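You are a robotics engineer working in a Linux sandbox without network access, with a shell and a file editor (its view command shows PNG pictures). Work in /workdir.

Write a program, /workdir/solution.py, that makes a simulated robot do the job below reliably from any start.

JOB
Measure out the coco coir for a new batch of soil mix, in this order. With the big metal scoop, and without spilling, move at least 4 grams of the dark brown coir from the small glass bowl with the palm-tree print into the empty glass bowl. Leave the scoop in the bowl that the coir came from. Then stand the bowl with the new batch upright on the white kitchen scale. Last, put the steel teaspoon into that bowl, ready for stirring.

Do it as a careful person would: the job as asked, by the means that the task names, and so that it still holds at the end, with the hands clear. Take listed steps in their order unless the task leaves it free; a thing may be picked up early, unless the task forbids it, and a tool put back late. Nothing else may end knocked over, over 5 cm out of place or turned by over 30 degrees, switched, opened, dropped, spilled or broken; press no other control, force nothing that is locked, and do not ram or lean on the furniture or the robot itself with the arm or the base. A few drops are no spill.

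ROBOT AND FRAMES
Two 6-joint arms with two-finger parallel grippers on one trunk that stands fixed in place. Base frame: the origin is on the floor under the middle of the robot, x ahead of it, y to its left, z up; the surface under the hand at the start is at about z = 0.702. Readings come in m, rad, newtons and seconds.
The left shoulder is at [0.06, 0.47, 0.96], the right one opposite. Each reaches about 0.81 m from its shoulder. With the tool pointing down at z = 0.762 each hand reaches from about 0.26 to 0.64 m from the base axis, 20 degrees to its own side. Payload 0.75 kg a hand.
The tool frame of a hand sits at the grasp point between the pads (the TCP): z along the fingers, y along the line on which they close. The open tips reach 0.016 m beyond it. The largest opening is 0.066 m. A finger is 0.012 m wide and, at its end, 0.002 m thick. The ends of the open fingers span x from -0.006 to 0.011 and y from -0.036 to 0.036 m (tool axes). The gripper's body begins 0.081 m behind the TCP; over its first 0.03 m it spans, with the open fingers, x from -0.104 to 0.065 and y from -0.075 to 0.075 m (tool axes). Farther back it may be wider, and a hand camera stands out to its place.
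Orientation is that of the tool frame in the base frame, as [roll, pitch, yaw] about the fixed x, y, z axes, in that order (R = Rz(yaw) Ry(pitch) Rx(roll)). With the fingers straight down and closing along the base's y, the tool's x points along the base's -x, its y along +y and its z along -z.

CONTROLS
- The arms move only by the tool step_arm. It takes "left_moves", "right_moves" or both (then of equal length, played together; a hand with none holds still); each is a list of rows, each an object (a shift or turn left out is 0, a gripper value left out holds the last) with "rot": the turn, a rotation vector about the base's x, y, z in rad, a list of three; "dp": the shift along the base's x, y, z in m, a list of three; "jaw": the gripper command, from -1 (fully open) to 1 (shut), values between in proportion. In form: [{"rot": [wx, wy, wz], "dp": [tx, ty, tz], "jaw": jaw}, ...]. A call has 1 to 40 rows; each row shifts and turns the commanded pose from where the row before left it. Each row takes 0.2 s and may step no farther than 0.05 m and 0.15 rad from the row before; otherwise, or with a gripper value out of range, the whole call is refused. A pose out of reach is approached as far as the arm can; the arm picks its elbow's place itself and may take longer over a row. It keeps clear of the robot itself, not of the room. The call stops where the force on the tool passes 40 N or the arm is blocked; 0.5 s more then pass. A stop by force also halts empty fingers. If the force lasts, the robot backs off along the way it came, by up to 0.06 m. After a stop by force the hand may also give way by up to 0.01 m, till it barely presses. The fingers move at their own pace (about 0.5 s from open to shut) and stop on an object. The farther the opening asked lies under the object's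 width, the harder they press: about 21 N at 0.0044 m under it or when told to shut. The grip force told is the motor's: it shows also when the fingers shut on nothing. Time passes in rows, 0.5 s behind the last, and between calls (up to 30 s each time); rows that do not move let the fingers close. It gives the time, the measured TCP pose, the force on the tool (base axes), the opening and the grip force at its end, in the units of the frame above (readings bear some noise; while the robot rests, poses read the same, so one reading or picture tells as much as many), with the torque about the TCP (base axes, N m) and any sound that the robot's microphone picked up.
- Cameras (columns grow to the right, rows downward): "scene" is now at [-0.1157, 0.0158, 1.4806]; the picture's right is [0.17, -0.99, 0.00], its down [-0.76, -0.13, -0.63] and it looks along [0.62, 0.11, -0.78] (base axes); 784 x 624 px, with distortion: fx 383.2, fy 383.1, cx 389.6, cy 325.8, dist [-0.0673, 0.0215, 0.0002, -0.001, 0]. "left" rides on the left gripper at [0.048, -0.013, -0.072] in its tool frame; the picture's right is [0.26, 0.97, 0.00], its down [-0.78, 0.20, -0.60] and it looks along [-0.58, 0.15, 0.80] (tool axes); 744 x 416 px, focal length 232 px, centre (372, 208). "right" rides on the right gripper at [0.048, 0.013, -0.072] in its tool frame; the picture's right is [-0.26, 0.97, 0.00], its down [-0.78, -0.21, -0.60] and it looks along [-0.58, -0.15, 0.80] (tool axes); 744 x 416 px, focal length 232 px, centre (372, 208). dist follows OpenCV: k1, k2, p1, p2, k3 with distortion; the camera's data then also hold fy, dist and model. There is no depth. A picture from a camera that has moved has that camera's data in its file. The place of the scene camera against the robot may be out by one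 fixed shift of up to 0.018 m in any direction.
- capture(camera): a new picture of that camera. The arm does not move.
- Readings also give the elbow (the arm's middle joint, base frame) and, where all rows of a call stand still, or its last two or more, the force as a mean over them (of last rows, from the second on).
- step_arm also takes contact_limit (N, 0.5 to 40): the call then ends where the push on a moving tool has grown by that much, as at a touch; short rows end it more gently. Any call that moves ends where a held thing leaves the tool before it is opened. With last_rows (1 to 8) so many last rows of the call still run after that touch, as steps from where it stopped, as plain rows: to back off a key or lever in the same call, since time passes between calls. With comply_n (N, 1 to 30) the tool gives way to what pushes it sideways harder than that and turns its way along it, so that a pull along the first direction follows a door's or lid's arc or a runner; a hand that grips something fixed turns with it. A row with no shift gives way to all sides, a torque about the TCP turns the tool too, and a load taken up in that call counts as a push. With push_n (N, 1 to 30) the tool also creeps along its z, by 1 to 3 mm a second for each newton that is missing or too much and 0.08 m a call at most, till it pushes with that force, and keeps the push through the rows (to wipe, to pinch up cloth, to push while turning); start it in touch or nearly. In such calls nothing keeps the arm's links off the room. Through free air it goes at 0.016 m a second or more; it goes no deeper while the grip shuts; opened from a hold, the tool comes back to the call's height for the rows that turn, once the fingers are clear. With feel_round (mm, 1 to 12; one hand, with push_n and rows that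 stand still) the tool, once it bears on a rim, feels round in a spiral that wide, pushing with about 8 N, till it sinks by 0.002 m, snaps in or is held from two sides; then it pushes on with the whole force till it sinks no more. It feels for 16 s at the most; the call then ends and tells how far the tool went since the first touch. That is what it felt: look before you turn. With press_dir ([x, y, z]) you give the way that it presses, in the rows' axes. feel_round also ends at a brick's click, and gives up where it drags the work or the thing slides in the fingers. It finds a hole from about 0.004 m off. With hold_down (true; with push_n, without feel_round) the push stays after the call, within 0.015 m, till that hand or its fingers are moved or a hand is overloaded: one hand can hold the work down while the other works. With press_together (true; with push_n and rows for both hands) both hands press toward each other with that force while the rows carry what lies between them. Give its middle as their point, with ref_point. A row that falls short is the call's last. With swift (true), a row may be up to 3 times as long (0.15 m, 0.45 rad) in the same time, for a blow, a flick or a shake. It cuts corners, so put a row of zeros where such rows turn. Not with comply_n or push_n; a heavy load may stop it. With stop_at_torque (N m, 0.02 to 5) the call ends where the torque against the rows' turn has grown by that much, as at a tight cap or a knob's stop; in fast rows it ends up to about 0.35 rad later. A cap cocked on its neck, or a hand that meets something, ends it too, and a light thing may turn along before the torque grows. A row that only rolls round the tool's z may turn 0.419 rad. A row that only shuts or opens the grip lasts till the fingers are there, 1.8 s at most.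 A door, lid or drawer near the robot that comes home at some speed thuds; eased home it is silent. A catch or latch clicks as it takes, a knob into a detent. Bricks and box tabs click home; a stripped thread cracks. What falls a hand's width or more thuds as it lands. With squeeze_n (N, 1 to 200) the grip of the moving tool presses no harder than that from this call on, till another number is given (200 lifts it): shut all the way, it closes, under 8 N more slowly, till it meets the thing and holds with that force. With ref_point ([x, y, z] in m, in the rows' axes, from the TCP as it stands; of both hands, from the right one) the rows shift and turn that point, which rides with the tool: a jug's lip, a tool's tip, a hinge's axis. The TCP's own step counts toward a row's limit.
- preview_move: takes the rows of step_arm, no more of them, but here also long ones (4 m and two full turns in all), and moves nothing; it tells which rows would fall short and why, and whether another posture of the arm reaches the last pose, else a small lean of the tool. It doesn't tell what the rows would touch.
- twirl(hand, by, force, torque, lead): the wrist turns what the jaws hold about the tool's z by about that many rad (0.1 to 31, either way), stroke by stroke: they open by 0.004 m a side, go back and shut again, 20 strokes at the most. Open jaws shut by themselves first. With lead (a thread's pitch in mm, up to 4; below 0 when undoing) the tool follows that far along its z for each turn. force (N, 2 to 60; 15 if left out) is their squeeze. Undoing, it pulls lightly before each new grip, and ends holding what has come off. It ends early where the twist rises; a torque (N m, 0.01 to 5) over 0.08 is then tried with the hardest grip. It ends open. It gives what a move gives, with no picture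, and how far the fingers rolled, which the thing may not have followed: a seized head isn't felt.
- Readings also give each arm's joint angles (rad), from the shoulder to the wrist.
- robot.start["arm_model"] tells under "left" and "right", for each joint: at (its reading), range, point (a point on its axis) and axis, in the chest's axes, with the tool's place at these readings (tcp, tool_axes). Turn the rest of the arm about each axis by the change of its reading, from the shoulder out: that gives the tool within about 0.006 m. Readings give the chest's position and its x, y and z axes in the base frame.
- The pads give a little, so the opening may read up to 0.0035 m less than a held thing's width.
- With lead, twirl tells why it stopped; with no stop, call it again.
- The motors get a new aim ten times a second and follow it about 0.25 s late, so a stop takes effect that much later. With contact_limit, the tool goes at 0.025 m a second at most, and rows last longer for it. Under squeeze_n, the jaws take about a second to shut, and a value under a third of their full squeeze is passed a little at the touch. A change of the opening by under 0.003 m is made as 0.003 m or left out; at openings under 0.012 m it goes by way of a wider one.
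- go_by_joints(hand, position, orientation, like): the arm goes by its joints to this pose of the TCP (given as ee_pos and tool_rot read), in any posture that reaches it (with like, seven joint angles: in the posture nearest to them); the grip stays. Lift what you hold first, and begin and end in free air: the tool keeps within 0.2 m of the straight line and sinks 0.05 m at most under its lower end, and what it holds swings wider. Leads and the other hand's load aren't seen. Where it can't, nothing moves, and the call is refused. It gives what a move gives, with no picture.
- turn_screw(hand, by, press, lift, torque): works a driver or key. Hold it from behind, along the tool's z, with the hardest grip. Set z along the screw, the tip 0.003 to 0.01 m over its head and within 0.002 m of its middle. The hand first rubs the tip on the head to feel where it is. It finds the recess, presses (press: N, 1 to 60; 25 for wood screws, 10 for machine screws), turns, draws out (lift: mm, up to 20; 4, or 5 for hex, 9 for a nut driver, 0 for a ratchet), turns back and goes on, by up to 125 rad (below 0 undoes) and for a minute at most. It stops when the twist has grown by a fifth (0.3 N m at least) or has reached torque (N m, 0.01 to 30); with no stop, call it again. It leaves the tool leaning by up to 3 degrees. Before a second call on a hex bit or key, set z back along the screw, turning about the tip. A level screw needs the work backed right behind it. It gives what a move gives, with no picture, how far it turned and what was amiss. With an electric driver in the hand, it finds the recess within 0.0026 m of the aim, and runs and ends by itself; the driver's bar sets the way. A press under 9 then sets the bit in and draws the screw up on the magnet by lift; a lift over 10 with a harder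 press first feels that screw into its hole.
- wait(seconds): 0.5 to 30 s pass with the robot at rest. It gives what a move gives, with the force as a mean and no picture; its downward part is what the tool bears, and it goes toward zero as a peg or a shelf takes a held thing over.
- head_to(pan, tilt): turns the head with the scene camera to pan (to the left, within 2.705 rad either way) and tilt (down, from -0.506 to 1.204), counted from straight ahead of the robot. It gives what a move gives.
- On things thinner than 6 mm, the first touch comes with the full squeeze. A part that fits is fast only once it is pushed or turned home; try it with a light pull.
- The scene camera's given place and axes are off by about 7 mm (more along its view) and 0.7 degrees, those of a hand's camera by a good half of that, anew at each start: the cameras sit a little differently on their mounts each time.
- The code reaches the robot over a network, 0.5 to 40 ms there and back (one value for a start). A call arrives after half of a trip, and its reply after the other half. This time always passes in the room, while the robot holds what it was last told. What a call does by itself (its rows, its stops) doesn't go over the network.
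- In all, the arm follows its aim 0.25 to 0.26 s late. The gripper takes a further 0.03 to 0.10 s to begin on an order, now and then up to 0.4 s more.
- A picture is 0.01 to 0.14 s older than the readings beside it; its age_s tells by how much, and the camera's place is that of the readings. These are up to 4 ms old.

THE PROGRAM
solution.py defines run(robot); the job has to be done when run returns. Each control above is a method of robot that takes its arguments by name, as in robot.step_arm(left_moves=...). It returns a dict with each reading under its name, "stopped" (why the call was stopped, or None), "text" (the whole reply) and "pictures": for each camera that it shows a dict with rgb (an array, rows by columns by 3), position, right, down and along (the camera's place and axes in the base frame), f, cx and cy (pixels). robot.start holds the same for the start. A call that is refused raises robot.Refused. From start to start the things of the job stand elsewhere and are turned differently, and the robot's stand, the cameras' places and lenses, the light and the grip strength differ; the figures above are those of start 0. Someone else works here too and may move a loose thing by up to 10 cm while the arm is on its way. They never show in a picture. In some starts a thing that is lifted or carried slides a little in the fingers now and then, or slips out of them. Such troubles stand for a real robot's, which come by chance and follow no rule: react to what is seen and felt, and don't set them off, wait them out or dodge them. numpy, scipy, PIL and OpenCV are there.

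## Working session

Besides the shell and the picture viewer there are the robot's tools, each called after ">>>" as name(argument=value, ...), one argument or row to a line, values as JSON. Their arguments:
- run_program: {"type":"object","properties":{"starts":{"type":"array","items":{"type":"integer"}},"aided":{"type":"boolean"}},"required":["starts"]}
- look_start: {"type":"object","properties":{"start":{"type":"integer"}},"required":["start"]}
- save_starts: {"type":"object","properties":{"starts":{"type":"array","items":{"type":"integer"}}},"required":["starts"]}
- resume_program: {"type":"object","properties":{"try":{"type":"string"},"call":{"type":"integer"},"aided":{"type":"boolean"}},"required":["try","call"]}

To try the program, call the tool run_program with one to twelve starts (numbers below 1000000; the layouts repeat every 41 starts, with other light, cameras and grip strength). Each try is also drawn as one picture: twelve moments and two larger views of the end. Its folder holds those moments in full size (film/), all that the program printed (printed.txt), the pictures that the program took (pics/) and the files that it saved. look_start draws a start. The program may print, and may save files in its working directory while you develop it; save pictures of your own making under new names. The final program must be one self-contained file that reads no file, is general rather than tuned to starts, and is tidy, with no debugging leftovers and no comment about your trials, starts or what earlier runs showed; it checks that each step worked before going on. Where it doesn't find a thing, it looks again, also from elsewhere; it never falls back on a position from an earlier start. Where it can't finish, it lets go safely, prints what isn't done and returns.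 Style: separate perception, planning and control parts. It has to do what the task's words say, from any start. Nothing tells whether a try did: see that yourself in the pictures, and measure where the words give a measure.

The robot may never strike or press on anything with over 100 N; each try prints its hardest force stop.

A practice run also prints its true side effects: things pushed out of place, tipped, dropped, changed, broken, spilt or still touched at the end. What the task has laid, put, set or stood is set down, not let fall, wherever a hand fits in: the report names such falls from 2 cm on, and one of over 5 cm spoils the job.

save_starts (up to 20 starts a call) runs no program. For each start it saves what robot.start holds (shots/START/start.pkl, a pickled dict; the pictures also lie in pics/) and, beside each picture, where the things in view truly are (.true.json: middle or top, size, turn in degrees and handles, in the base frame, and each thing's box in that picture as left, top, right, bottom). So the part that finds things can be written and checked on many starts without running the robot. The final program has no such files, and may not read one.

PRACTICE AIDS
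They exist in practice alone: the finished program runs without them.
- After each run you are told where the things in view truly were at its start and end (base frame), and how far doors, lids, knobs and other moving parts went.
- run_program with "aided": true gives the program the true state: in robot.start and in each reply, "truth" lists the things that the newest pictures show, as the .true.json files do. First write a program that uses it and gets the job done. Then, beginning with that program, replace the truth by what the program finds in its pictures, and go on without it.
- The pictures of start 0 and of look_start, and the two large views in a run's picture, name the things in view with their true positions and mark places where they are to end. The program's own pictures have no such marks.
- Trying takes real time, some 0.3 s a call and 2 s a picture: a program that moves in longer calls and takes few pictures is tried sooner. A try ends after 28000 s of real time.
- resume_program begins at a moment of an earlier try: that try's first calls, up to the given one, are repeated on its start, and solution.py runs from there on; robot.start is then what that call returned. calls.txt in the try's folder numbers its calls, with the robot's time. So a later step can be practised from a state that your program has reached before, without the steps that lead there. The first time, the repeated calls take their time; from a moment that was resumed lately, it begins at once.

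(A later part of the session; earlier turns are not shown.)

```bash
cd /workdir; ls; wc -l src/*; cat src/10_geometry.py src/15_shapes.py
```

```text
__pycache__
dev
pics
runs
shots
solution.py
src
start0
view
  264 src/10_geometry.py
  236 src/15_shapes.py
  167 src/20_control.py
  100 src/30_calibration.py
  323 src/40_perception.py
  373 src/50_planning.py
  374 src/60_job.py
 1837 total
"""Measure out coco coir: scoop it into the empty bowl, leave the scoop in the
coir bowl, stand the new batch on the scale and put the teaspoon into it.

Parts: geometry, control, perception, planning, and the job that ties them together.
All lengths are in metres, all angles in radians, all poses in the base frame.
"""
from functools import partial

import cv2
import numpy as np
from scipy import ndimage
from scipy.spatial.transform import Rotation

cv2.setNumThreads(1)

# =============================================================================
# Geometry
# =============================================================================

TABLE = 0.702
PLATE = np.array([[-0.5, -0.7, 0.765], [0.185, 0.7, 0.832]])
UP = np.array([0.0, 0.0, 1.0])
SIDES = ("right", "left")


class Trouble(Exception):
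    """A step that could not be done."""


def unit(v):
    v = np.asarray(v, float)
    return v / np.linalg.norm(v, axis=-1, keepdims=True)


def wrap(angle):
    return (angle + np.pi) % (2 * np.pi) - np.pi


def heading(angle):
    return np.stack([np.cos(angle), np.sin(angle), np.zeros(np.shape(angle))], -1)


def bearing(v):
    return np.arctan2(v[..., 1], v[..., 0])


def combinations(*values):
    """Every way to take one of each list, as one flat array for each list."""
    return [a.ravel() for a in np.meshgrid(*values, indexing="ij")]


def rot_about(axis, angle):
    i, j = (axis + 1) % 3, (axis + 2) % 3
    R = np.zeros(np.shape(angle) + (3, 3))
    R[..., axis, axis] = 1
    R[..., i, i] = R[..., j, j] = np.cos(angle)
    R[..., j, i] = np.sin(angle)
    R[..., i, j] = -R[..., j, i]
    return R


rot_x, rot_y, rot_z = (partial(rot_about, axis) for axis in range(3))


def rot_exp(w):
    w = np.array(w, float)
    return Rotation.from_rotvec(w.reshape(-1, 3)).as_matrix().reshape(w.shape + (3,))


def rot_log(R):
    return Rotation.from_matrix(np.array(R).reshape(-1, 3, 3)).as_rotvec().reshape(R.shape[:-1])


def turned(R, v):
    return (R @ np.asarray(v, float)[..., None])[..., 0]


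def back(R):
    return np.swapaxes(R, -1, -2)


class Pose:
    """A rigid transform, or a whole array of them: positions and rotation matrices."""

    def __init__(self, p=(0, 0, 0), R=np.eye(3)):
        self.shape = np.broadcast_shapes(np.shape(p)[:-1], np.shape(R)[:-2])
        self.p = np.zeros(self.shape + (3,)) + p
        self.R = np.zeros(self.shape + (3, 3)) + R

    @staticmethod
    def chain(*parts):
        """Single poses and rows of poses, joined to one row."""
        return Pose(np.concatenate([part.p.reshape(-1, 3) for part in parts]),
                    np.concatenate([part.R.reshape(-1, 3, 3) for part in parts]))

    @staticmethod
    def courses(*stages):
        """Arrays of poses, joined along a new last axis."""
        shape = np.broadcast_shapes(*(stage.shape for stage in stages))
        return Pose(np.stack([np.broadcast_to(stage.p, shape + (3,)) for stage in stages], -2),
                    np.stack([np.broadcast_to(stage.R, shape + (3, 3)) for stage in stages], -3))

    def __getitem__(self, index):
        index = index if isinstance(index, tuple) else (index,)
        return Pose(self.p[index + (slice(None),)], self.R[index + (slice(None),) * 2])

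    def __matmul__(self, other):
        return Pose(self.p + turned(self.R, other.p), self.R @ other.R)

    def inv(self):
        return Pose(-turned(back(self.R), self.p), back(self.R))

    def apply(self, points):
        moved = np.asarray(points, float) @ back(self.R)
        return moved + (self.p[..., None, :] if self.shape and np.ndim(points) > 1 else self.p)

    def shifted(self, shift):
        return Pose(self.p + shift, self.R)

    def nudged(self, change):
        """Shifted by the first three numbers and turned by the last three, in its own axes."""
        return self @ Pose(change[..., :3], rot_exp(change[..., 3:]))

    def toward(self, other, share):
        share = np.asarray(share, float)[..., None]
        turn = rot_exp(share * rot_log(other.R @ back(self.R)))
        return Pose(self.p + share * (other.p - self.p), turn @ self.R)

    def gap(self, other):
        """Distance and angle to another pose."""
        return np.linalg.norm(other.p - self.p, axis=-1), np.linalg.norm(rot_log(other.R @ back(self.R)), axis=-1)


def in_steps(poses, step, turn):
    """A row of poses, with more put between them so that neighbours lie close."""
    dense = [poses[0]]
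    for k in range(poses.shape[0] - 1):
        distance, angle = poses[k].gap(poses[k + 1])
        n = int(max(distance / step, angle / turn)) + 1
        dense.append(poses[k].toward(poses[k + 1], np.arange(1, n + 1) / n))
    return Pose.chain(*dense)


class Kinematics:
    """One arm's six joints, from the shoulder out."""

    UPPER, FORE, HAND, CRANK = 0.3059, 0.3, 0.1997, 0.1974

    def __init__(self, side, start):
        model = start["arm_model"][side]
        limits = np.delete(np.array(model["range"]), 2, axis=0)
        self.low, self.high = limits.T
        self.shoulder = np.array(start["chest position"]) + model["point"][1]
        self.sign = 1 if side == "right" else -1

    def links(self, joints):
        """The elbow's place, the wrist's place and the tool's pose."""
        q = np.moveaxis(joints, -1, 0)
        waist = rot_z(self.sign * q[0])
        fore = waist @ rot_y(q[1] + q[2])
        R = fore @ rot_z(self.sign * q[3]) @ rot_y(q[4]) @ rot_z(self.sign * q[5])
        elbow = self.shoulder + (waist @ rot_y(q[1] + self.CRANK))[..., 2] * self.UPPER
        wrist = elbow + fore[..., 2] * self.FORE
        return elbow, wrist, Pose(wrist + R[..., 2] * self.HAND, R)

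    def forward(self, joints):
        return self.links(joints)[2]

    def inverse(self, tool):
        """Joint angles with the elbow up and the wrist's bend positive; the elbow is straight if out of reach."""
        d = tool.p - tool.R[..., 2] * self.HAND - self.shoulder
        span = np.clip(np.linalg.norm(d, axis=-1), 0.02, self.UPPER + self.FORE - 1e-6)
        rise = np.arctan2(np.hypot(d[..., 0], d[..., 1]), d[..., 2])
        upper = rise - np.arccos((self.UPPER**2 + span**2 - self.FORE**2) / (2 * self.UPPER * span))
        fore = rise + np.arccos((self.FORE**2 + span**2 - self.UPPER**2) / (2 * self.FORE * span))
        M = back(rot_z(bearing(d)) @ rot_y(fore)) @ tool.R
        return np.stack([self.sign * bearing(d), upper - self.CRANK, fore - upper + self.CRANK,
                         self.sign * np.arctan2(M[..., 1, 2], M[..., 0, 2]),
                         np.arccos(np.clip(M[..., 2, 2], -1, 1)),
                         self.sign * np.arctan2(M[..., 2, 1], -M[..., 2, 0])], -1)


class View:
    """A picture with its camera's pose and lens."""

    def __init__(self, picture, name):
        self.name = name
        self.rgb = picture["rgb"]
        u, _, vt = np.linalg.svd(np.column_stack([picture[k] for k in ("right", "down", "along")]))
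        self.pose = Pose(picture["position"], u @ vt)
        self.lens = np.array([[picture["f"], 0, picture["cx"] - 0.5],
                              [0, picture.get("fy", picture["f"]), picture["cy"] - 0.5], [0, 0, 1]])
        self.dist = np.array(picture.get("dist", np.zeros(5)), float)
        self.mount, self.joints = self.pose, None
        self.free = np.ones(self.rgb.shape[:2], np.float32)
        self.slack = np.full(3, 0.002)
        self.cache = {}

    def project(self, points):
        """Pixels of the points; far outside the picture for those behind the camera."""
        c = (np.asarray(points, float) - self.pose.p) @ self.pose.R
        depth = np.maximum(c[..., 2], 1e-4)
        x, y = c[..., 0] / depth, c[..., 1] / depth
        if self.dist.any():
            k1, k2, p1, p2, k3 = self.dist
            r2 = np.minimum(x * x + y * y, 3.0)
            gain = 1 + r2 * (k1 + r2 * (k2 + r2 * k3))
            x, y = (x * gain + 2 * p1 * x * y + p2 * (r2 + 2 * x * x),
                    y * gain + p1 * (r2 + 2 * y * y) + 2 * p2 * x * y)
        pixels = np.stack([x, y], -1) * np.diag(self.lens)[:2] + self.lens[:2, 2]
        return np.where(c[..., 2:] > 1e-3, np.clip(pixels, -1e4, 1e4), -1e4)

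    def rays(self, pixels):
        """Unit directions of the pixels in the camera's own axes."""
        flat = cv2.undistortPoints(np.asarray(pixels, float).reshape(-1, 1, 2), self.lens, self.dist)
        return unit(np.c_[flat[:, 0], np.ones(len(flat))])

    def silhouette(self, points):
        """The pixels that the hull of the points covers, with a small border."""
        pixels, inside = self.project(points), np.zeros(self.free.shape, np.float32)
        if (pixels > -1e4).all():
            cv2.fillConvexPoly(inside, cv2.convexHull(pixels.astype(np.int32)), 1)
        return cv2.dilate(inside, np.ones((5, 5)))

    def hide(self, points):
        self.free *= 1 - self.silhouette(points)

    def hide_robot(self, cover):
        """Mark what the robot's base plate and a cover of balls hide."""
        height, width = self.free.shape
        pixels = np.stack(np.meshgrid(np.arange(1.5, width, 4), np.arange(1.5, height, 4)), -1)
        rays, middles = self.rays(pixels) @ self.pose.R.T, cover[:, :3] - self.pose.p
        grazing = (middles**2).sum(1) - cover[:, 3]**2
        hit = (rays @ middles.T > np.sqrt(np.where(grazing > 0, grazing, np.inf))).any(1)
        for z in PLATE[:, 2]:
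            reach = (z - self.pose.p[2]) / rays[:, 2]
            hit |= (reach > 0) & (self.pose.p[0] + reach * rays[:, 0] < PLATE[1, 0] + 0.004)
        hidden = cv2.resize(hit.reshape(pixels.shape[:2]).astype(np.float32), (width, height))
        self.free *= cv2.dilate(hidden, np.ones((3, 3))) == 0

    def sample(self, image, points):
        """The image's values where the points appear; zero outside it."""
        pixels = self.project(points).astype(np.float32)
        grid = pixels.reshape(-1, pixels.shape[-2], 2)
        values = cv2.remap(image, grid[..., 0], grid[..., 1], cv2.INTER_LINEAR)
        return values.reshape(pixels.shape[:-1] + image.shape[2:])

    def shows(self, points):
        return self.sample(self.free, points) > 0.99


class Grid:
    """A rectangle of the table seen from above: rows run along x, columns along y."""

    def __init__(self, x0, x1, y0, y1, cell):
        self.origin, self.cell = np.array([x0, y0]), cell
        self.x, self.y = np.meshgrid(np.arange(x0, x1, cell), np.arange(y0, y1, cell), indexing="ij")

    def points(self, z):
        return np.stack([self.x, self.y, np.full_like(self.x, z)], -1)

    def place(self, index):
        return self.origin + np.asarray(index) * self.cell



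# =============================================================================
# Shapes
#
# Each tells how far points lie from it, gives balls (x, y, z, radius) that cover it, and its outline
# as an eye sees it: points, their tangents, and the side on which the picture shows more of its CUE.
# =============================================================================

def balls(points, radius):
    points = np.reshape(points, (-1, 3))
    return np.c_[points, np.broadcast_to(radius, len(points))]


def block(low, high, radius):
    """Balls that fill a box."""
    axes = [np.linspace(a + radius, b - radius, int((b - a - 2 * radius) / (1.5 * radius)) + 2)
            for a, b in zip(low, high)]
    return balls(np.column_stack(combinations(*axes)), radius)


def placed(pose, cover):
    return balls(pose.apply(cover[:, :3]), cover[:, 3])


def ball_distance(points, cover):
    nearest = np.full(points.shape[:-1], np.inf)
    for *middle, radius in cover:
        nearest = np.minimum(nearest, np.linalg.norm(points - middle, axis=-1) - radius)
    return nearest


def box_distance(points, low, high):
    beyond = np.maximum(np.asarray(low) - points, points - np.asarray(high))
    return np.linalg.norm(np.maximum(beyond, 0), axis=-1) + np.minimum(beyond.max(-1), 0)


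def ring(radius, height, count):
    return heading(np.arange(count) * 2 * np.pi / count) * radius + UP * height


def contour(corners, count):
    """Points at even steps along a line that has the thing on its left, with tangents and inward directions."""
    length = np.r_[0, np.cumsum(np.linalg.norm(np.diff(corners, axis=0), axis=1))]
    ends = np.column_stack([np.interp(np.linspace(0, length[-1], count + 1), length, c) for c in np.transpose(corners)])
    tangents = unit(np.diff(ends, axis=0))
    return np.array([(ends[1:] + ends[:-1]) / 2, tangents, np.cross(UP, tangents)])


def edge_line(stations):
    """The upper edge of a utensil, from its rear end round its tip and back."""
    return np.r_[stations[:, :3] * [1, -1, 1], stations[::-1, :3]]


class Bowl:
    """A round glass bowl; its frame lies under the middle of its foot."""

    WALL, FLOOR, REACH = 0.0035, 0.006, 0.09
    CUE, EDGES = "dark", {"dark": 1.0}

    def __init__(self, name, radius, height):
        self.name, self.radius, self.height = name, radius, height
        self.MIDDLE = UP * height * 0.7
        self.radii = radius * np.array([0.55, 0.76, 0.86, 0.945, 1.0])
        self.levels = height * np.array([0.0, 0.27, 0.48, 0.685, 1.0])
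        self.hull = np.concatenate([ring(r, z, 24) for r, z in zip(self.radii, self.levels)])
        self.balls = balls(self.hull, 0.0)
        r, z = np.meshgrid(np.arange(300) / 1000, np.arange(300) / 1000, indexing="ij")
        outer = np.interp(z, self.levels, self.radii)
        glass = (z <= height) & (r <= outer) & ((r >= outer - self.WALL) | (z <= self.FLOOR))
        self.table = ndimage.distance_transform_edt(~glass) / 1000

    def distance(self, points):
        r, z = np.hypot(points[..., 0], points[..., 1]), points[..., 2]
        return self.table[tuple(np.clip(v * 1000 + 0.5, 0, 299).astype(int) for v in (r, z))]

    def covers(self, point):
        return np.hypot(*point[:2]) < 0.7 * self.radius

    def outline(self, eye):
        """The rim; the glass under it looks dark."""
        outward = ring(1.0, 0.0, 96)
        wall = -UP - 0.18 * outward
        facing = (np.cross(np.cross(UP, outward), wall) * (eye - UP * self.height - self.radius * outward)).sum(1) < 0
        points = outward * (self.radius - np.where(facing, 0.003, 0.0))[:, None] + UP * self.height
        return points, np.cross(UP, outward), wall

    def lift(self, points, gap):
        """How far the points have to rise to lie that gap clear of the bowl."""
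        r = np.hypot(points[..., 0], points[..., 1])
        inside = np.interp(r + self.WALL + gap, self.radii, self.levels)
        surface = np.where(r < self.radius + gap, np.maximum(inside, self.FLOOR), 0.0)
        return (surface + gap - points[..., 2]).max(-1)


class Scoop:
    """The scoop; its frame lies where the handle meets the pan, x to the tip, z up."""

    name = "scoop"
    # Along the pan: x, half its width, the height of its rim and that of its keel.
    STATIONS = np.array([[0, 35.5, 10.5, -22.5], [40, 37.4, 10.7, -23.3], [70, 37.6, 10.0, -24.0],
                         [86, 37.3, 6.6, -24.0], [105, 35.6, -1.3, -23.3], [114, 31.0, -5.5, -22.5],
                         [121, 24.8, -9.2, -21.5], [128, 13.0, -16.0, -20.0], [131, 0.5, -18.9, -19.0]]) / 1000
    TIP = np.array([0.131, 0.0, -0.019])
    MIDDLE = np.array([0.02, 0.0, 0.0])
    LOAD = np.array([0.105, 0.0, -0.005])
    GRIP = np.array([-0.025, 0.0, 0.0])
    # Along the handle: x and its radius.
    HANDLE = np.array([[-91, 0], [-89.5, 5], [-86, 8], [-80, 9.8], [-68, 10.5], [-50, 9.3], [-35, 7.9], [-20, 7.5],
                       [-5, 8]]) / 1000
    LYING = Pose([0, 0, 0.0225])
    FACE = np.column_stack(combinations(np.linspace(0.02, 0.1, 6), [-0.015, 0, 0.015], [-0.01]))
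    REACH, CUE, EDGES = 0.14, "grey", {"grey": 1.0, "dark": 0.6}

    def __init__(self):
        stations = np.r_[np.arange(0, 0.12, 0.004), np.arange(0.12, 0.131, 0.002), 0.131]
        self.hull = np.concatenate([self.section(x, 13) for x in stations])
        self.balls = np.r_[balls([self.section(x, 7) for x in np.linspace(0, 0.13, 9)], 0.0),
                           balls(np.linspace([-0.08, 0, 0], [-0.01, 0, 0], 6), 0.01)]
        rim = edge_line(self.STATIONS)
        self.rim = np.concatenate([contour(rim, 72), contour(rim[[-1, 0]], 18)], 1)
        self.handle = contour(edge_line(np.c_[self.HANDLE[::-1] * [1, -1], 0 * self.HANDLE[:, 0]]), 40)

    def outline(self, eye):
        """The pan's rim, and the handle's sides as they face the eye."""
        return np.concatenate([self.rim, self.handle @ rot_x(np.arctan2(-eye[1], eye[2])).T], 1)

    def section(self, x, count):
        """Points across the pan, from rim to rim."""
        width, rim, keel = (np.interp(x, self.STATIONS[:, 0], column) for column in self.STATIONS.T[1:])
        radius = (width**2 + (rim - keel)**2) / (2 * (rim - keel))
        angle = np.linspace(-1, 1, count) * np.arctan2(width, radius - rim + keel)
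        return np.c_[np.full(count, x), radius * np.sin(angle), keel + radius * (1 - np.cos(angle))]

    def distance(self, points):
        return np.minimum(box_distance(points, [0, -0.037, -0.024], [0.13, 0.037, 0.011]),
                          box_distance(points, [-0.09, -0.008, -0.008], [0, 0.008, 0.008]))


class Spoon:
    """The teaspoon; its frame lies on the table under its middle, x to its bowl."""

    name = "teaspoon"
    # Along it: x, half its width, the height of its edge and that of its underside.
    STATIONS = np.array([[-70, 1.5, 2, 0], [-65, 4, 2.5, 0.5], [-45, 3.7, 5, 3], [-18, 2.8, 9, 7], [10, 2, 13, 11],
                         [23, 2.5, 13, 11], [29, 8, 11, 6], [37, 13, 9.5, 1.5], [47, 14.5, 8.5, 0],
                         [58, 12, 8, 1], [66, 7, 8, 4], [70, 1, 8, 7]]) / 1000
    MIDDLE = np.array([0.0, 0.0, 0.007])
    GRIP = np.array([-0.005, 0.0, 0.01])
    LYING = Pose()
    TIP = np.array([0.07, 0.0, 0.007])
    FACE = STATIONS[1:-1, :3] * [1, 0, 1]
    REACH, CUE, EDGES = 0.08, "grey", {"grey": 1.0}

    def __init__(self):
        x = np.linspace(-0.07, 0.07, 57)
        width, edge, keel = (np.interp(x, self.STATIONS[:, 0], column) for column in self.STATIONS.T[1:])
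        self.hull = np.r_[np.c_[x, width, edge], np.c_[x, -width, edge], np.c_[x, 0 * x, keel]]
        self.balls = balls(self.hull[::4], 0.0)
        self.edge = contour(edge_line(self.STATIONS), 90)

    def outline(self, eye):
        return self.edge

    def distance(self, points):
        return box_distance(points, [-0.07, -0.012, 0], [0.07, 0.012, 0.013])


class SpoonHandle(Spoon):
    """What shows of the teaspoon in a bowl: its handle, darker than the ground."""

    CUE, EDGES = "dark", {"dark": 1.0, "grey": 1.0}

    def outline(self, eye):
        return self.edge[:, self.edge[0, :, 0] < 0.02]


class Scale:
    """The kitchen scale; its frame lies under its middle, x from the display to the pan."""

    name = "scale"
    HALF = np.array([0.11, 0.085])
    MIDDLE = np.array([0.0, 0.0, 0.018])
    PAN = np.array([0.018, 0.0, 0.018])
    FACE = np.column_stack(combinations(np.linspace(-0.1, 0.1, 6), np.linspace(-0.075, 0.075, 5), [0.018]))
    REACH, CUE, EDGES = 0.145, "grey", {"grey": 1.0}

    def __init__(self):
        turn = np.radians(np.r_[0:91:30, 90:181:30, 180:271:30, 270:361:30])
        middles = np.repeat([[1, 1], [-1, 1], [-1, -1], [1, -1]], 4, 0) * (self.HALF - 0.016)
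        corners = np.c_[middles, np.full(16, 0.017)] + 0.016 * heading(turn)
        self.edge = contour(np.r_[corners, corners[:1]], 100)
        self.hull = np.r_[corners, corners * [1, 1, 0]]

    def outline(self, eye):
        """The upper edge; the lower one where the side faces the eye."""
        points, tangents, inward = self.edge
        return points - 0.013 * np.outer(((eye - points) * inward).sum(1) < 0, UP), tangents, inward

    def covers(self, point):
        return (np.abs(point[:2]) < self.HALF).all()

    def distance(self, points):
        return box_distance(points, [*-self.HALF, 0], [*self.HALF, self.PAN[2]])


class Hand:
    """The gripper, in the tool's frame."""

    # Along a finger: z, its radius there, and x of the two balls that cover it.
    FINGER = np.array([[12, 3, -3, 8], [3, 4.5, -2, 8], [-10, 6.5, -2, 10], [-25, 10, -2, 13],
                       [-45, 14, -3, 22], [-65, 18, -3, 22]]) / 1000
    BODY = np.r_[block([-0.04, -0.08, -0.14], [0.045, 0.08, -0.078], 0.022),
                 block([-0.11, -0.027, -0.13], [-0.03, 0.027, -0.076], 0.018),
                 balls([[0.045, 0, -0.088]], 0.026), balls([[0, 0, -0.16], [0, 0, -0.2]], 0.045)]
    BULK = np.array([[0, 0, -0.03, 0.05], [0, 0.04, -0.1, 0.06], [0, -0.04, -0.1, 0.06],
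                     [-0.07, 0, -0.1, 0.05], [0, 0, -0.18, 0.055]])

    def wedges(self, opening):
        """Corners whose hull covers each finger as the hand's own camera sees it."""
        corners = np.array([[x, y + opening / 2, z] for z, front, rear, thick in
                            [(0.017, 0.012, -0.007, 0.004), (-0.025, 0.022, -0.013, 0.017), (-0.064, 0.015, -0.02, 0.08)]
                            for x in (front, rear) for y in (-0.0005, thick)])
        return corners, corners * [1, -1, 1]

    def tips(self, opening):
        return np.column_stack(combinations([-0.006, 0.011], np.array([-1, 1]) * (opening / 2 + 0.002), [0.016]))

    def fingers(self, opening):
        return np.array([[x, side * (opening / 2 + radius), z, radius]
                         for side in (1, -1) for z, radius, *across in self.FINGER for x in across])


COIR_BOWL = Bowl("coir bowl", 0.072, 0.073)
BATCH_BOWL = Bowl("batch bowl", 0.085, 0.081)
SCOOP, SPOON, SPOON_HANDLE, SCALE, HAND = Scoop(), Spoon(), SpoonHandle(), Scale(), Hand()
```

```bash
cd /workdir; cat src/00*.py; cat src/20_control.py
```

```text
# =============================================================================
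# Control
# =============================================================================

PARKED = np.array([-0.15, -0.35, 1.9, 0.0, 1.5, 0.0])
FULL_OPENING = 0.066


class Arm:
    """Moves one arm along paths of true joint angles.

    The true angles are the read ones plus offsets that calibration finds. Friction
    makes each joint trail its command, so the command leads by that much.
    """

    PLAY = np.array([0.003, 0.017, 0.009, 0.004, 0.006, 0.004])

    def __init__(self, rig, side):
        self.rig, self.side = rig, side
        self.kin = Kinematics(side, rig.reading)
        self.offsets = np.zeros(6)
        self.base_error = np.zeros(3)
        self.mount_error = np.zeros(6)
        self.anchor()
        self.camera = View(rig.reading["pictures"][side], side)
        self.camera.pose = self.read_pose().inv() @ self.camera.pose
        for wedge in HAND.wedges(FULL_OPENING):
            self.camera.hide(wedge)

    def read(self, name):
        return self.rig.reading[f"{self.side}_{name}"]

    def read_pose(self):
        return Pose(self.read("ee_pos"), Rotation.from_euler("xyz", self.read("tool_rot")).as_matrix())

    def read_joints(self):
        return self.kin.inverse(self.read_pose())

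    def joints(self):
        return self.read_joints() + self.offsets

    def target(self):
        """The joint angles that were last asked for."""
        return self.goal + self.offsets

    def forward(self, q):
        return self.kin.forward(q).shifted(self.base_error)

    def pose(self):
        return self.forward(self.joints())

    def inverse(self, tool):
        return self.kin.inverse(tool.shifted(-self.base_error))

    def room(self, q):
        """How far the joints are from their ends, from a straight elbow and a straight wrist."""
        read = q - self.offsets
        low = np.maximum(self.kin.low, [-np.inf, -np.inf, 0.55, -np.inf, 0.15, -np.inf])
        return np.minimum(read - low, self.kin.high - read).min(-1)

    def bulk(self):
        """A few large balls that cover the whole arm."""
        elbow, wrist, tool = self.kin.links(self.joints())
        return np.r_[balls(np.linspace(self.kin.shoulder, elbow, 5), 0.07), balls(np.linspace(elbow, wrist, 7), 0.05),
                     placed(tool, HAND.BULK)]

    def cover(self, with_hand):
        """Balls that cover the arm closely."""
        elbow, wrist, tool = self.kin.links(self.joints())
        links = np.r_[balls(np.linspace(self.kin.shoulder, elbow, 8), 0.045), balls(np.linspace(elbow, wrist, 10), 0.038)]
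        return np.r_[links, placed(tool, np.r_[HAND.fingers(self.opening()), HAND.BODY])] if with_hand else links

    def opening(self):
        return self.read("opening")

    def anchor(self):
        """Take the present reading for the commanded pose."""
        self.aim = self.read_pose()
        self.goal = self.read_joints()
        self.way = np.zeros(6)
        self.trim = np.zeros(6)

    def _rows_to(self, read_goal):
        self.way = np.clip(self.way + (read_goal - self.goal) / 0.004, -1, 1)
        self.goal = read_goal
        aim = self.kin.forward(read_goal + self.trim + self.way * self.PLAY)
        distance, angle = self.aim.gap(aim)
        n = int(max(distance / 0.048, angle / 0.145)) + 1
        row = {"dp": ((aim.p - self.aim.p) / n).tolist(), "rot": (rot_log(aim.R @ self.aim.R.T) / n).tolist()}
        self.aim = aim
        return [dict(row) for _ in range(n)]

    def _send(self, rows, **options):
        for k in range(0, len(rows), 40):
            self.rig.reading = self.rig.robot.step_arm(**{f"{self.side}_moves": rows[k:k + 40]}, **options)
            if self.rig.reading["stopped"]:
                self.anchor()
                raise Trouble(f"the {self.side} arm stopped: {self.rig.reading['stopped']}")

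    def follow(self, path, **options):
        """Play the joint angles, one set to a row."""
        self._send([row for q in path for row in self._rows_to(q - self.offsets)], **options)

    def glide(self, path, speed=0.035, turn=0.12):
        """Go straight in joint space from each set of joint angles to the next."""
        dense, here = [], self.target()
        for q in path:
            distance = self.forward(here).gap(self.forward(q))[0]
            n = int(max(distance / speed, np.abs(q - here).max() / turn)) + 1
            dense += [here + (q - here) * (k + 1) / n for k in range(n)]
            here = q
        self.follow(dense)

    def settle(self, tolerance=0.0015, tries=3):
        """Trim the command until the tool rests where it is wanted; in free air only."""
        for _ in range(tries):
            distance, angle = self.read_pose().gap(self.kin.forward(self.goal))
            if distance < tolerance and angle < 8 * tolerance:
                break
            error = self.goal - self.read_joints()
            backward = (error * self.way < 0) & (np.abs(error) > 0.002)
            self.way = np.where(backward, np.sign(error), self.way)
            self.trim = np.clip(self.trim + np.where(backward, 0.5, 0.9) * error, -0.04, 0.04)
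            self._send(self._rows_to(self.goal))

    def grip(self, width, **options):
        """Move the fingers to an opening; zero shuts them on whatever lies between."""
        jaw = float(np.clip(1 - 2 * width / FULL_OPENING, -1, 1))
        self._send([{"jaw": jaw}, {"jaw": jaw}], **options)


class Rig:
    """The robot's two arms and three cameras."""

    def __init__(self, robot):
        self.robot = robot
        self.reading = robot.start
        self.arms = {side: Arm(self, side) for side in SIDES}
        self.scene_error = np.zeros(6)

    def aim_head(self, pan, tilt):
        self.reading = self.robot.head_to(pan=pan, tilt=tilt)

    def look(self, name):
        """A new picture, with the camera's pose as calibration has it and the robot's own parts masked."""
        arm = self.arms.get(name)
        if arm:
            self.reading = self.robot.wait(seconds=0.5)
        view = View(self.robot.capture(camera=name)["pictures"][name], name)
        if arm:
            view.joints = arm.read_joints()
            view.mount = arm.kin.forward(view.joints).inv() @ view.pose
        self.place_camera(view)
        view.hide_robot(np.concatenate([other.cover(other is not arm) for other in self.arms.values()]))
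        if arm:
            for wedge in HAND.wedges(arm.opening() + (0.012 if arm.opening() < 0.02 else 0)):
                view.hide((view.pose @ view.mount.inv()).apply(wedge))
        return view

    def place_camera(self, view):
        if view.name in SIDES:
            arm = self.arms[view.name]
            view.pose = arm.forward(view.joints + arm.offsets).nudged(arm.mount_error) @ view.mount
        else:
            view.pose = view.mount.nudged(self.scene_error)
cat: 'src/00*.py': No such file or directory
```

```bash
cd /workdir; cat src/60_job.py
```

```text
# =============================================================================
# The job
# =============================================================================

SIGHT = {SCOOP: 0.24, SPOON: 0.22, COIR_BOWL: 0.25, BATCH_BOWL: 0.27, SCALE: 0.32}
GRIPPED = {SCOOP: (0.009, 0.026), BATCH_BOWL: (0.001, 0.012), SPOON: (0.001, 0.012)}
GRAMS_ASKED = 4.0
NUDGE = 0.009
ROUNDS = 12


class Worker:
    """One arm with its planner: it travels, looks, grips, carries and lets go."""

    def __init__(self, rig, side, other_side, world):
        self.rig, self.arm, self.world = rig, rig.arms[side], world
        self.plan = Planner(self.arm, rig.arms[other_side], world)
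        self.mate = self.held = self.hold = self.origin = None

    def park(self):
        if self.held is None and np.abs(self.arm.target() - PARKED).max() > 0.25:
            self.arm.glide(self.plan.route(PARKED))

    def travel(self, tool):
        """Go to a pose by a free way."""
        self.mate.park()
        load = None if self.held is None else carried(self.held, self.hold)
        self.arm.glide(self.plan.route(self.arm.inverse(tool), load, (self.held,)))
        self.note_load()

    def slide(self, tools, step=0.012, turn=0.07, **options):
        """Go straight from pose to pose."""
        self.mate.park()
        path = self.arm.inverse(in_steps(Pose.chain(self.arm.forward(self.arm.target()), tools), step, turn))
        if self.arm.room(path[1:]).min() < -0.1 or np.abs(np.diff(path, axis=0)).max() > 0.8:
            raise Trouble(f"the {self.arm.side} arm can't follow its way")
        self.arm.follow(path[1:], **options)
        self.note_load()

    def carry(self, poses, step=0.012, turn=0.07):
        self.slide(poses @ self.hold, step, turn)

    def grips(self):
        """Whether the fingers stand as far apart as the held thing is thick."""
        by_wall = self.held is SCOOP and self.hold.p[0] > 0
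        least, most = (-1, 0.008) if by_wall else GRIPPED[self.held]
        return least <= self.arm.opening() <= most

    def note_load(self):
        if self.held is not None:
            self.world.poses[self.held] = self.arm.pose() @ self.hold.inv()
            if not self.grips():
                raise Trouble(f"the {self.held.name} isn't in the fingers")

    def look(self, slack=0.002):
        """A picture by the hand's camera; with little slack, what it shows is placed as this hand sees it."""
        view = self.rig.look(self.arm.side)
        view.slack[:2] = slack
        return view

    def release(self):
        shape, self.held = self.held, None
        self.arm.grip(0.8 * GAPE)
        self.slide(closing_in(shape, self.arm.forward(self.arm.target()))[0])

    def withdraw(self):
        """After a mishap: let go of what isn't gripped any more, and rise clear of the work."""
        self.arm.anchor()
        if self.held is not None and not self.grips():
            self.held = None
        if self.held is None and self.arm.opening() < 0.7 * GAPE:
            self.arm.grip(GAPE)
        tool = self.arm.pose()
        lowest = tool.p if self.held is None else (tool @ self.hold.inv()).apply(self.held.MIDDLE)
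        if lowest[2] < TABLE + 0.12 and self.held is not BATCH_BOWL:
            clear = tool if self.held else tool.shifted(-0.02 * tool.R[:, 2])
            self.slide(Pose.chain(clear, clear.shifted(UP * min(TABLE + 0.13 - lowest[2], 0.08))))

    def put_back(self):
        """Set the held thing down where it was taken from."""
        self.travel(self.origin.shifted(UP * 0.04) @ self.hold)
        self.carry(self.origin, 0.005)
        self.release()


class Job:
    """The steps in their order. Each looks first, tells whether its result is there, and else works toward it."""

    def __init__(self, robot):
        self.rig, self.world = Rig(robot), World()
        self.poses = self.world.poses
        self.right, self.left = self.workers = [Worker(self.rig, *sides, self.world) for sides in (SIDES, SIDES[::-1])]
        self.right.mate, self.left.mate = self.left, self.right
        self.surveys = self.loads = 0

    # ---- Looking

    def survey(self):
        """Look over the table from many sides, calibrate by that, and find the things."""
        for arm in self.rig.arms.values():
            arm.glide([PARKED], 0.045, 0.14)
        self.rig.aim_head(0.0, 0.85)
        postures = SURVEY_POSTURES + np.array([0.12, -0.1, 0, 0, 0, 0.5]) * np.sin(2.0 * self.surveys)
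        self.surveys += 1
        views = []
        for side, arm in self.rig.arms.items():
            for joints in postures:
                arm.glide([joints], 0.045, 0.14)
                views.append(self.rig.look(side))
            arm.glide([PARKED], 0.045, 0.14)
        views.append(self.rig.look("scene"))
        calibrate(self.rig, views)
        self.poses.clear()
        for shape in (SCALE, BATCH_BOWL, COIR_BOWL, SCOOP, SPOON):
            pose = find(shape, self.poses, views)
            if pose is None:
                raise Trouble(f"the {shape.name} can't be found")
            self.poses[shape] = pose
        self.world.clutter = Clutter(self.poses, views)
        return True

    def observe(self, shape, farther=0.0, toward=None, earlier=()):
        """A picture of a thing by a free hand's camera, from another side than the earlier ones."""
        points, eyes = self.poses[shape].apply(shape.outline(UP)[0][::4]), [view.pose.p for view in earlier]
        options = [(*worker.plan.view(points, SIGHT[shape] + farther, toward, eyes), worker)
                   for worker in self.workers if not worker.held]
        best, = cheapest(np.array([option[0] for option in options]), "no camera can get a view")
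        _, tool, worker = options[best]
        worker.travel(tool)
        if worker.arm.opening() < FULL_OPENING - 0.005:
            worker.arm.grip(FULL_OPENING)
        return worker.look()

    def note(self, shape, views):
        """Note where the pictures show a resting thing. Tells whether they show it."""
        pose = locate(shape, self.poses, views)
        if pose is not None:
            self.poses[shape] = pose
        return pose is not None

    def inspect(self, shape):
        """Look at a resting thing from close by, and from farther off as long as it isn't found."""
        views = []
        for farther in (0.0, 0.0, 0.08, 0.08, 0.15, 0.15):
            views.append(self.observe(shape, farther, earlier=views))
            if len(views) > 1:
                latest = views[-3:] + [self.rig.look("scene")]
                if self.note(shape, latest):
                    return latest
        raise Trouble(f"the {shape.name} can't be found")

    def stayed(self, shape, views):
        """Whether a thing is about where it was last seen."""
        before = self.poses[shape]
        if not self.note(shape, views):
            self.inspect(shape)
        distance, angle = before.gap(self.poses[shape])
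        return distance < 0.012 and angle < 0.2

    def check_hold(self, worker, target):
        """Measure how the held thing sits in the fingers. Returns pictures of the target beside it."""
        shape, pose = worker.held, self.poses[worker.held]
        aside = np.cross(UP, pose.R[:, 0]) if shape is SCOOP else np.zeros(3)
        aside *= np.sign(aside @ (pose.p - worker.mate.arm.kin.shoulder))
        views = [self.observe(shape, toward=aside - UP)]
        views.append(self.observe(target, earlier=views))
        worker.mate.park()
        views += [worker.look(0.0005), self.rig.look("scene")]
        if shape is not SPOON:
            pose = in_hand(shape, worker.arm.pose() @ worker.hold.inv(), worker.arm.pose(), views)
            if pose is None:
                raise Trouble(f"the {shape.name} isn't seen in the hand")
            worker.hold = pose.inv() @ worker.arm.pose()
        worker.note_load()
        if shape is SCOOP:
            for view in views:
                view.hide(pose.apply(shape.hull))
        return views

    def lies_in(self, shape, bowl):
        return holds_tip(bowl, self.poses[bowl], shape, self.poses[shape])

    def grams_in_batch(self):
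        view = self.observe(BATCH_BOWL)
        self.stayed(BATCH_BOWL, [view, self.rig.look("scene")])
        return coir_grams(self.poses[BATCH_BOWL], view)

    # ---- Handling

    def grasp(self, worker, shape, hold, askew=Pose()):
        """Close in on a thing and grip it, unless it has been moved meanwhile."""
        gape = gape_for(askew)
        ahead = np.array([NUDGE * (shape is SCOOP and hold.p[0] < 0), 0, 0])
        landing = askew @ hold.shifted(-ahead)
        worker.arm.grip(gape)
        worker.travel(closing_in(shape, self.poses[shape] @ landing, gape)[0])
        worker.arm.settle()
        hovering = worker.arm.target()
        if not self.stayed(shape, [worker.look(0.0003), self.rig.look("scene")]) or (hovering != worker.arm.target()).any():
            raise Trouble(f"the {shape.name} isn't where it was")
        course = closing_in(shape, self.poses[shape] @ landing, gape)
        self.world.failed_grips.append(self.poses[shape] @ askew @ hold)
        worker.slide(course[1])
        worker.arm.settle()
        worker.slide(course[2], 0.008, contact_limit=25)
        if ahead.any():
            worker.arm.grip(0.7 * gape)
            worker.slide(course[2].shifted(self.poses[shape].R @ ahead * 1.3), 0.006)
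        worker.arm.grip(0.0)
        worker.origin = self.poses[shape] @ askew
        worker.held, worker.hold = shape, worker.origin.inv() @ worker.arm.pose()
        worker.note_load()
        self.world.failed_grips.pop()

    def take(self, workers, shape, use_of):
        """Pick up a utensil with a hold that serves for its use, or else lay it where such a hold can be had."""
        side, hold, askew, way = plan_pick([worker.plan for worker in workers], shape, use_of)
        worker = self.workers[SIDES.index(side)]
        self.grasp(worker, shape, hold, askew)
        if way is None:
            worker.carry(worker.origin.shifted(UP * 0.03))
        else:
            worker.carry(way[1:-1])
            worker.arm.settle()
            worker.carry(way[-1], 0.008)
            worker.release()

    def line_up(self, worker, target, approach):
        """Approach a target till it and the hold are seen to be as planned. Returns the rest of the way."""
        for _ in range(4):
            way = approach()
            worker.arm.settle()
            hold, way = worker.hold, self.poses[target].inv() @ way
            if self.stayed(target, self.check_hold(worker, target)) and hold.gap(worker.hold)[1] < 0.2:
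                way = self.poses[target] @ way
                worker.carry(way[0], 0.008, 0.04)
                worker.arm.settle()
                return way[1:]
        raise Trouble(f"the {worker.held.name} can't be lined up with the {target.name}")

    def poise(self, ways_of):
        """Bring the scoop over a bowl, to the start of the best of its ways there; level, once it is in use."""
        worker = self.right
        ways, cost = ways_of(worker.hold)
        if self.poses[SCOOP].apply(SCOOP.LOAD)[2] > TABLE + 0.1:
            ferry, way = worker.plan.joining(ways, cost, worker.hold)
            worker.carry(ferry[1:], 0.008, 0.04)
        else:
            way = ways[cheapest(cost, "the scoop can't be brought over the bowl")]
            worker.travel(way[0] @ worker.hold)
        return way

    def move_load(self):
        """One stroke through the coir, one pour, and back over the coir bowl."""
        worker = self.right
        stroke = self.line_up(worker, COIR_BOWL, partial(self.poise, worker.plan.strokes))
        worker.carry(stroke[:5], 0.01, 0.07)
        worker.carry(stroke[5:], 0.005, 0.04)
        pour = self.line_up(worker, BATCH_BOWL, partial(self.poise, worker.plan.pours))
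        poised = self.poses[SCOOP]
        self.loads += 1
        worker.carry(pour, 0.006, 0.05)
        self.rig.robot.wait(seconds=1.0)
        worker.carry(Pose.chain(pour[::-1], poised), 0.012, 0.1)
        self.poise(worker.plan.strokes)

    def bring_bowl(self):
        """Carry the batch bowl, upright, to just over the scale's pan."""
        worker, held = self.left, self.poses[BATCH_BOWL]
        upright = Pose(held.p, rot_z(bearing(held.R[:, 0])))
        ways, cost = worker.plan.bowl_ways(BATCH_BOWL, upright, worker.hold, self.poses[SCALE].apply(SCALE.PAN))
        way = ways[cheapest(cost, "the batch bowl can't be brought to the scale")]
        worker.carry(way[1:-1])
        return way[-2:]

    def bring_spoon(self, worker):
        ways, cost = worker.plan.spoon_ways(worker.hold)
        way = ways[cheapest(cost, "the teaspoon can't be brought into the batch bowl")]
        worker.travel(way[0] @ worker.hold)
        return way

    # ---- The steps

    def fill(self):
        if self.loads and self.grams_in_batch() > GRAMS_ASKED * (1.75 if self.loads < 4 else 1.3):
            return True
        if not self.right.held:
            self.inspect(SCOOP)
            self.take([self.right], SCOOP, Planner.scoop_use)
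        if self.right.held:
            self.move_load()
        return False

    def leave_scoop(self):
        worker = self.right
        if not worker.held:
            self.note(COIR_BOWL, self.inspect(SCOOP))
            if self.lies_in(SCOOP, COIR_BOWL):
                return True
            self.take([worker], SCOOP, Planner.scoop_use)
        if worker.held:
            worker.carry(self.line_up(worker, COIR_BOWL, partial(self.poise, worker.plan.beddings)), 0.007, 0.06)
            worker.release()
        return False

    def weigh(self):
        worker = self.left
        if not worker.held:
            self.stayed(SCALE, self.inspect(BATCH_BOWL))
            pan = self.poses[SCALE].apply(SCALE.PAN)
            if np.linalg.norm(self.poses[BATCH_BOWL].p - pan) < 0.025:
                return True
            self.grasp(worker, BATCH_BOWL, worker.plan.bowl_grip(BATCH_BOWL, pan))
            worker.carry(worker.origin.shifted(UP * 0.045), 0.008)
            worker.arm.settle()
        self.note(SCALE, self.check_hold(worker, SCALE))
        standing = self.line_up(worker, SCALE, self.bring_bowl)[-1]
        worker.carry(standing, 0.004)
        worker.arm.trim = np.zeros(6)
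        worker.carry(standing.shifted(UP * -0.002))
        worker.release()
        return False

    def add_spoon(self):
        if not any(worker.held for worker in self.workers):
            self.note(BATCH_BOWL, self.inspect(SPOON))
            if self.lies_in(SPOON, BATCH_BOWL):
                return True
            self.take(self.workers, SPOON, Planner.spoon_use)
        for worker in self.workers:
            if worker.held:
                worker.carry(self.line_up(worker, BATCH_BOWL, partial(self.bring_spoon, worker)), 0.008)
                worker.release()
        return False

    def attempt(self, action):
        """The action's result, or the trouble that it ran into."""
        try:
            return action()
        except (Trouble, self.rig.robot.Refused) as trouble:
            return trouble

    def achieve(self, step):
        """Work at a step till its result is seen. Returns what kept it from being done, if anything."""
        problem = "its result isn't seen"
        for _ in range(ROUNDS):
            outcome = self.attempt(step)
            if outcome is True:
                return None
            if outcome:
                problem = outcome
                for worker in self.workers:
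                    self.attempt(worker.withdraw)
        return problem

    def work(self):
        steps = [("finding the things", self.survey), ("moving the coir into the empty bowl", self.fill),
                 ("leaving the scoop in the coir bowl", self.leave_scoop),
                 ("standing the batch on the scale", self.weigh), ("putting the teaspoon in", self.add_spoon)]
        for k, (_, step) in enumerate(steps):
            problem = self.achieve(step)
            if problem:
                print(f"Stopped, since {problem}. Not done: {'; '.join(name for name, _ in steps[k:])}.")
                break
        for worker in self.workers:
            if worker.held:
                self.attempt(worker.put_back)
            self.attempt(worker.park)


def run(robot):
    Job(robot).work()
```

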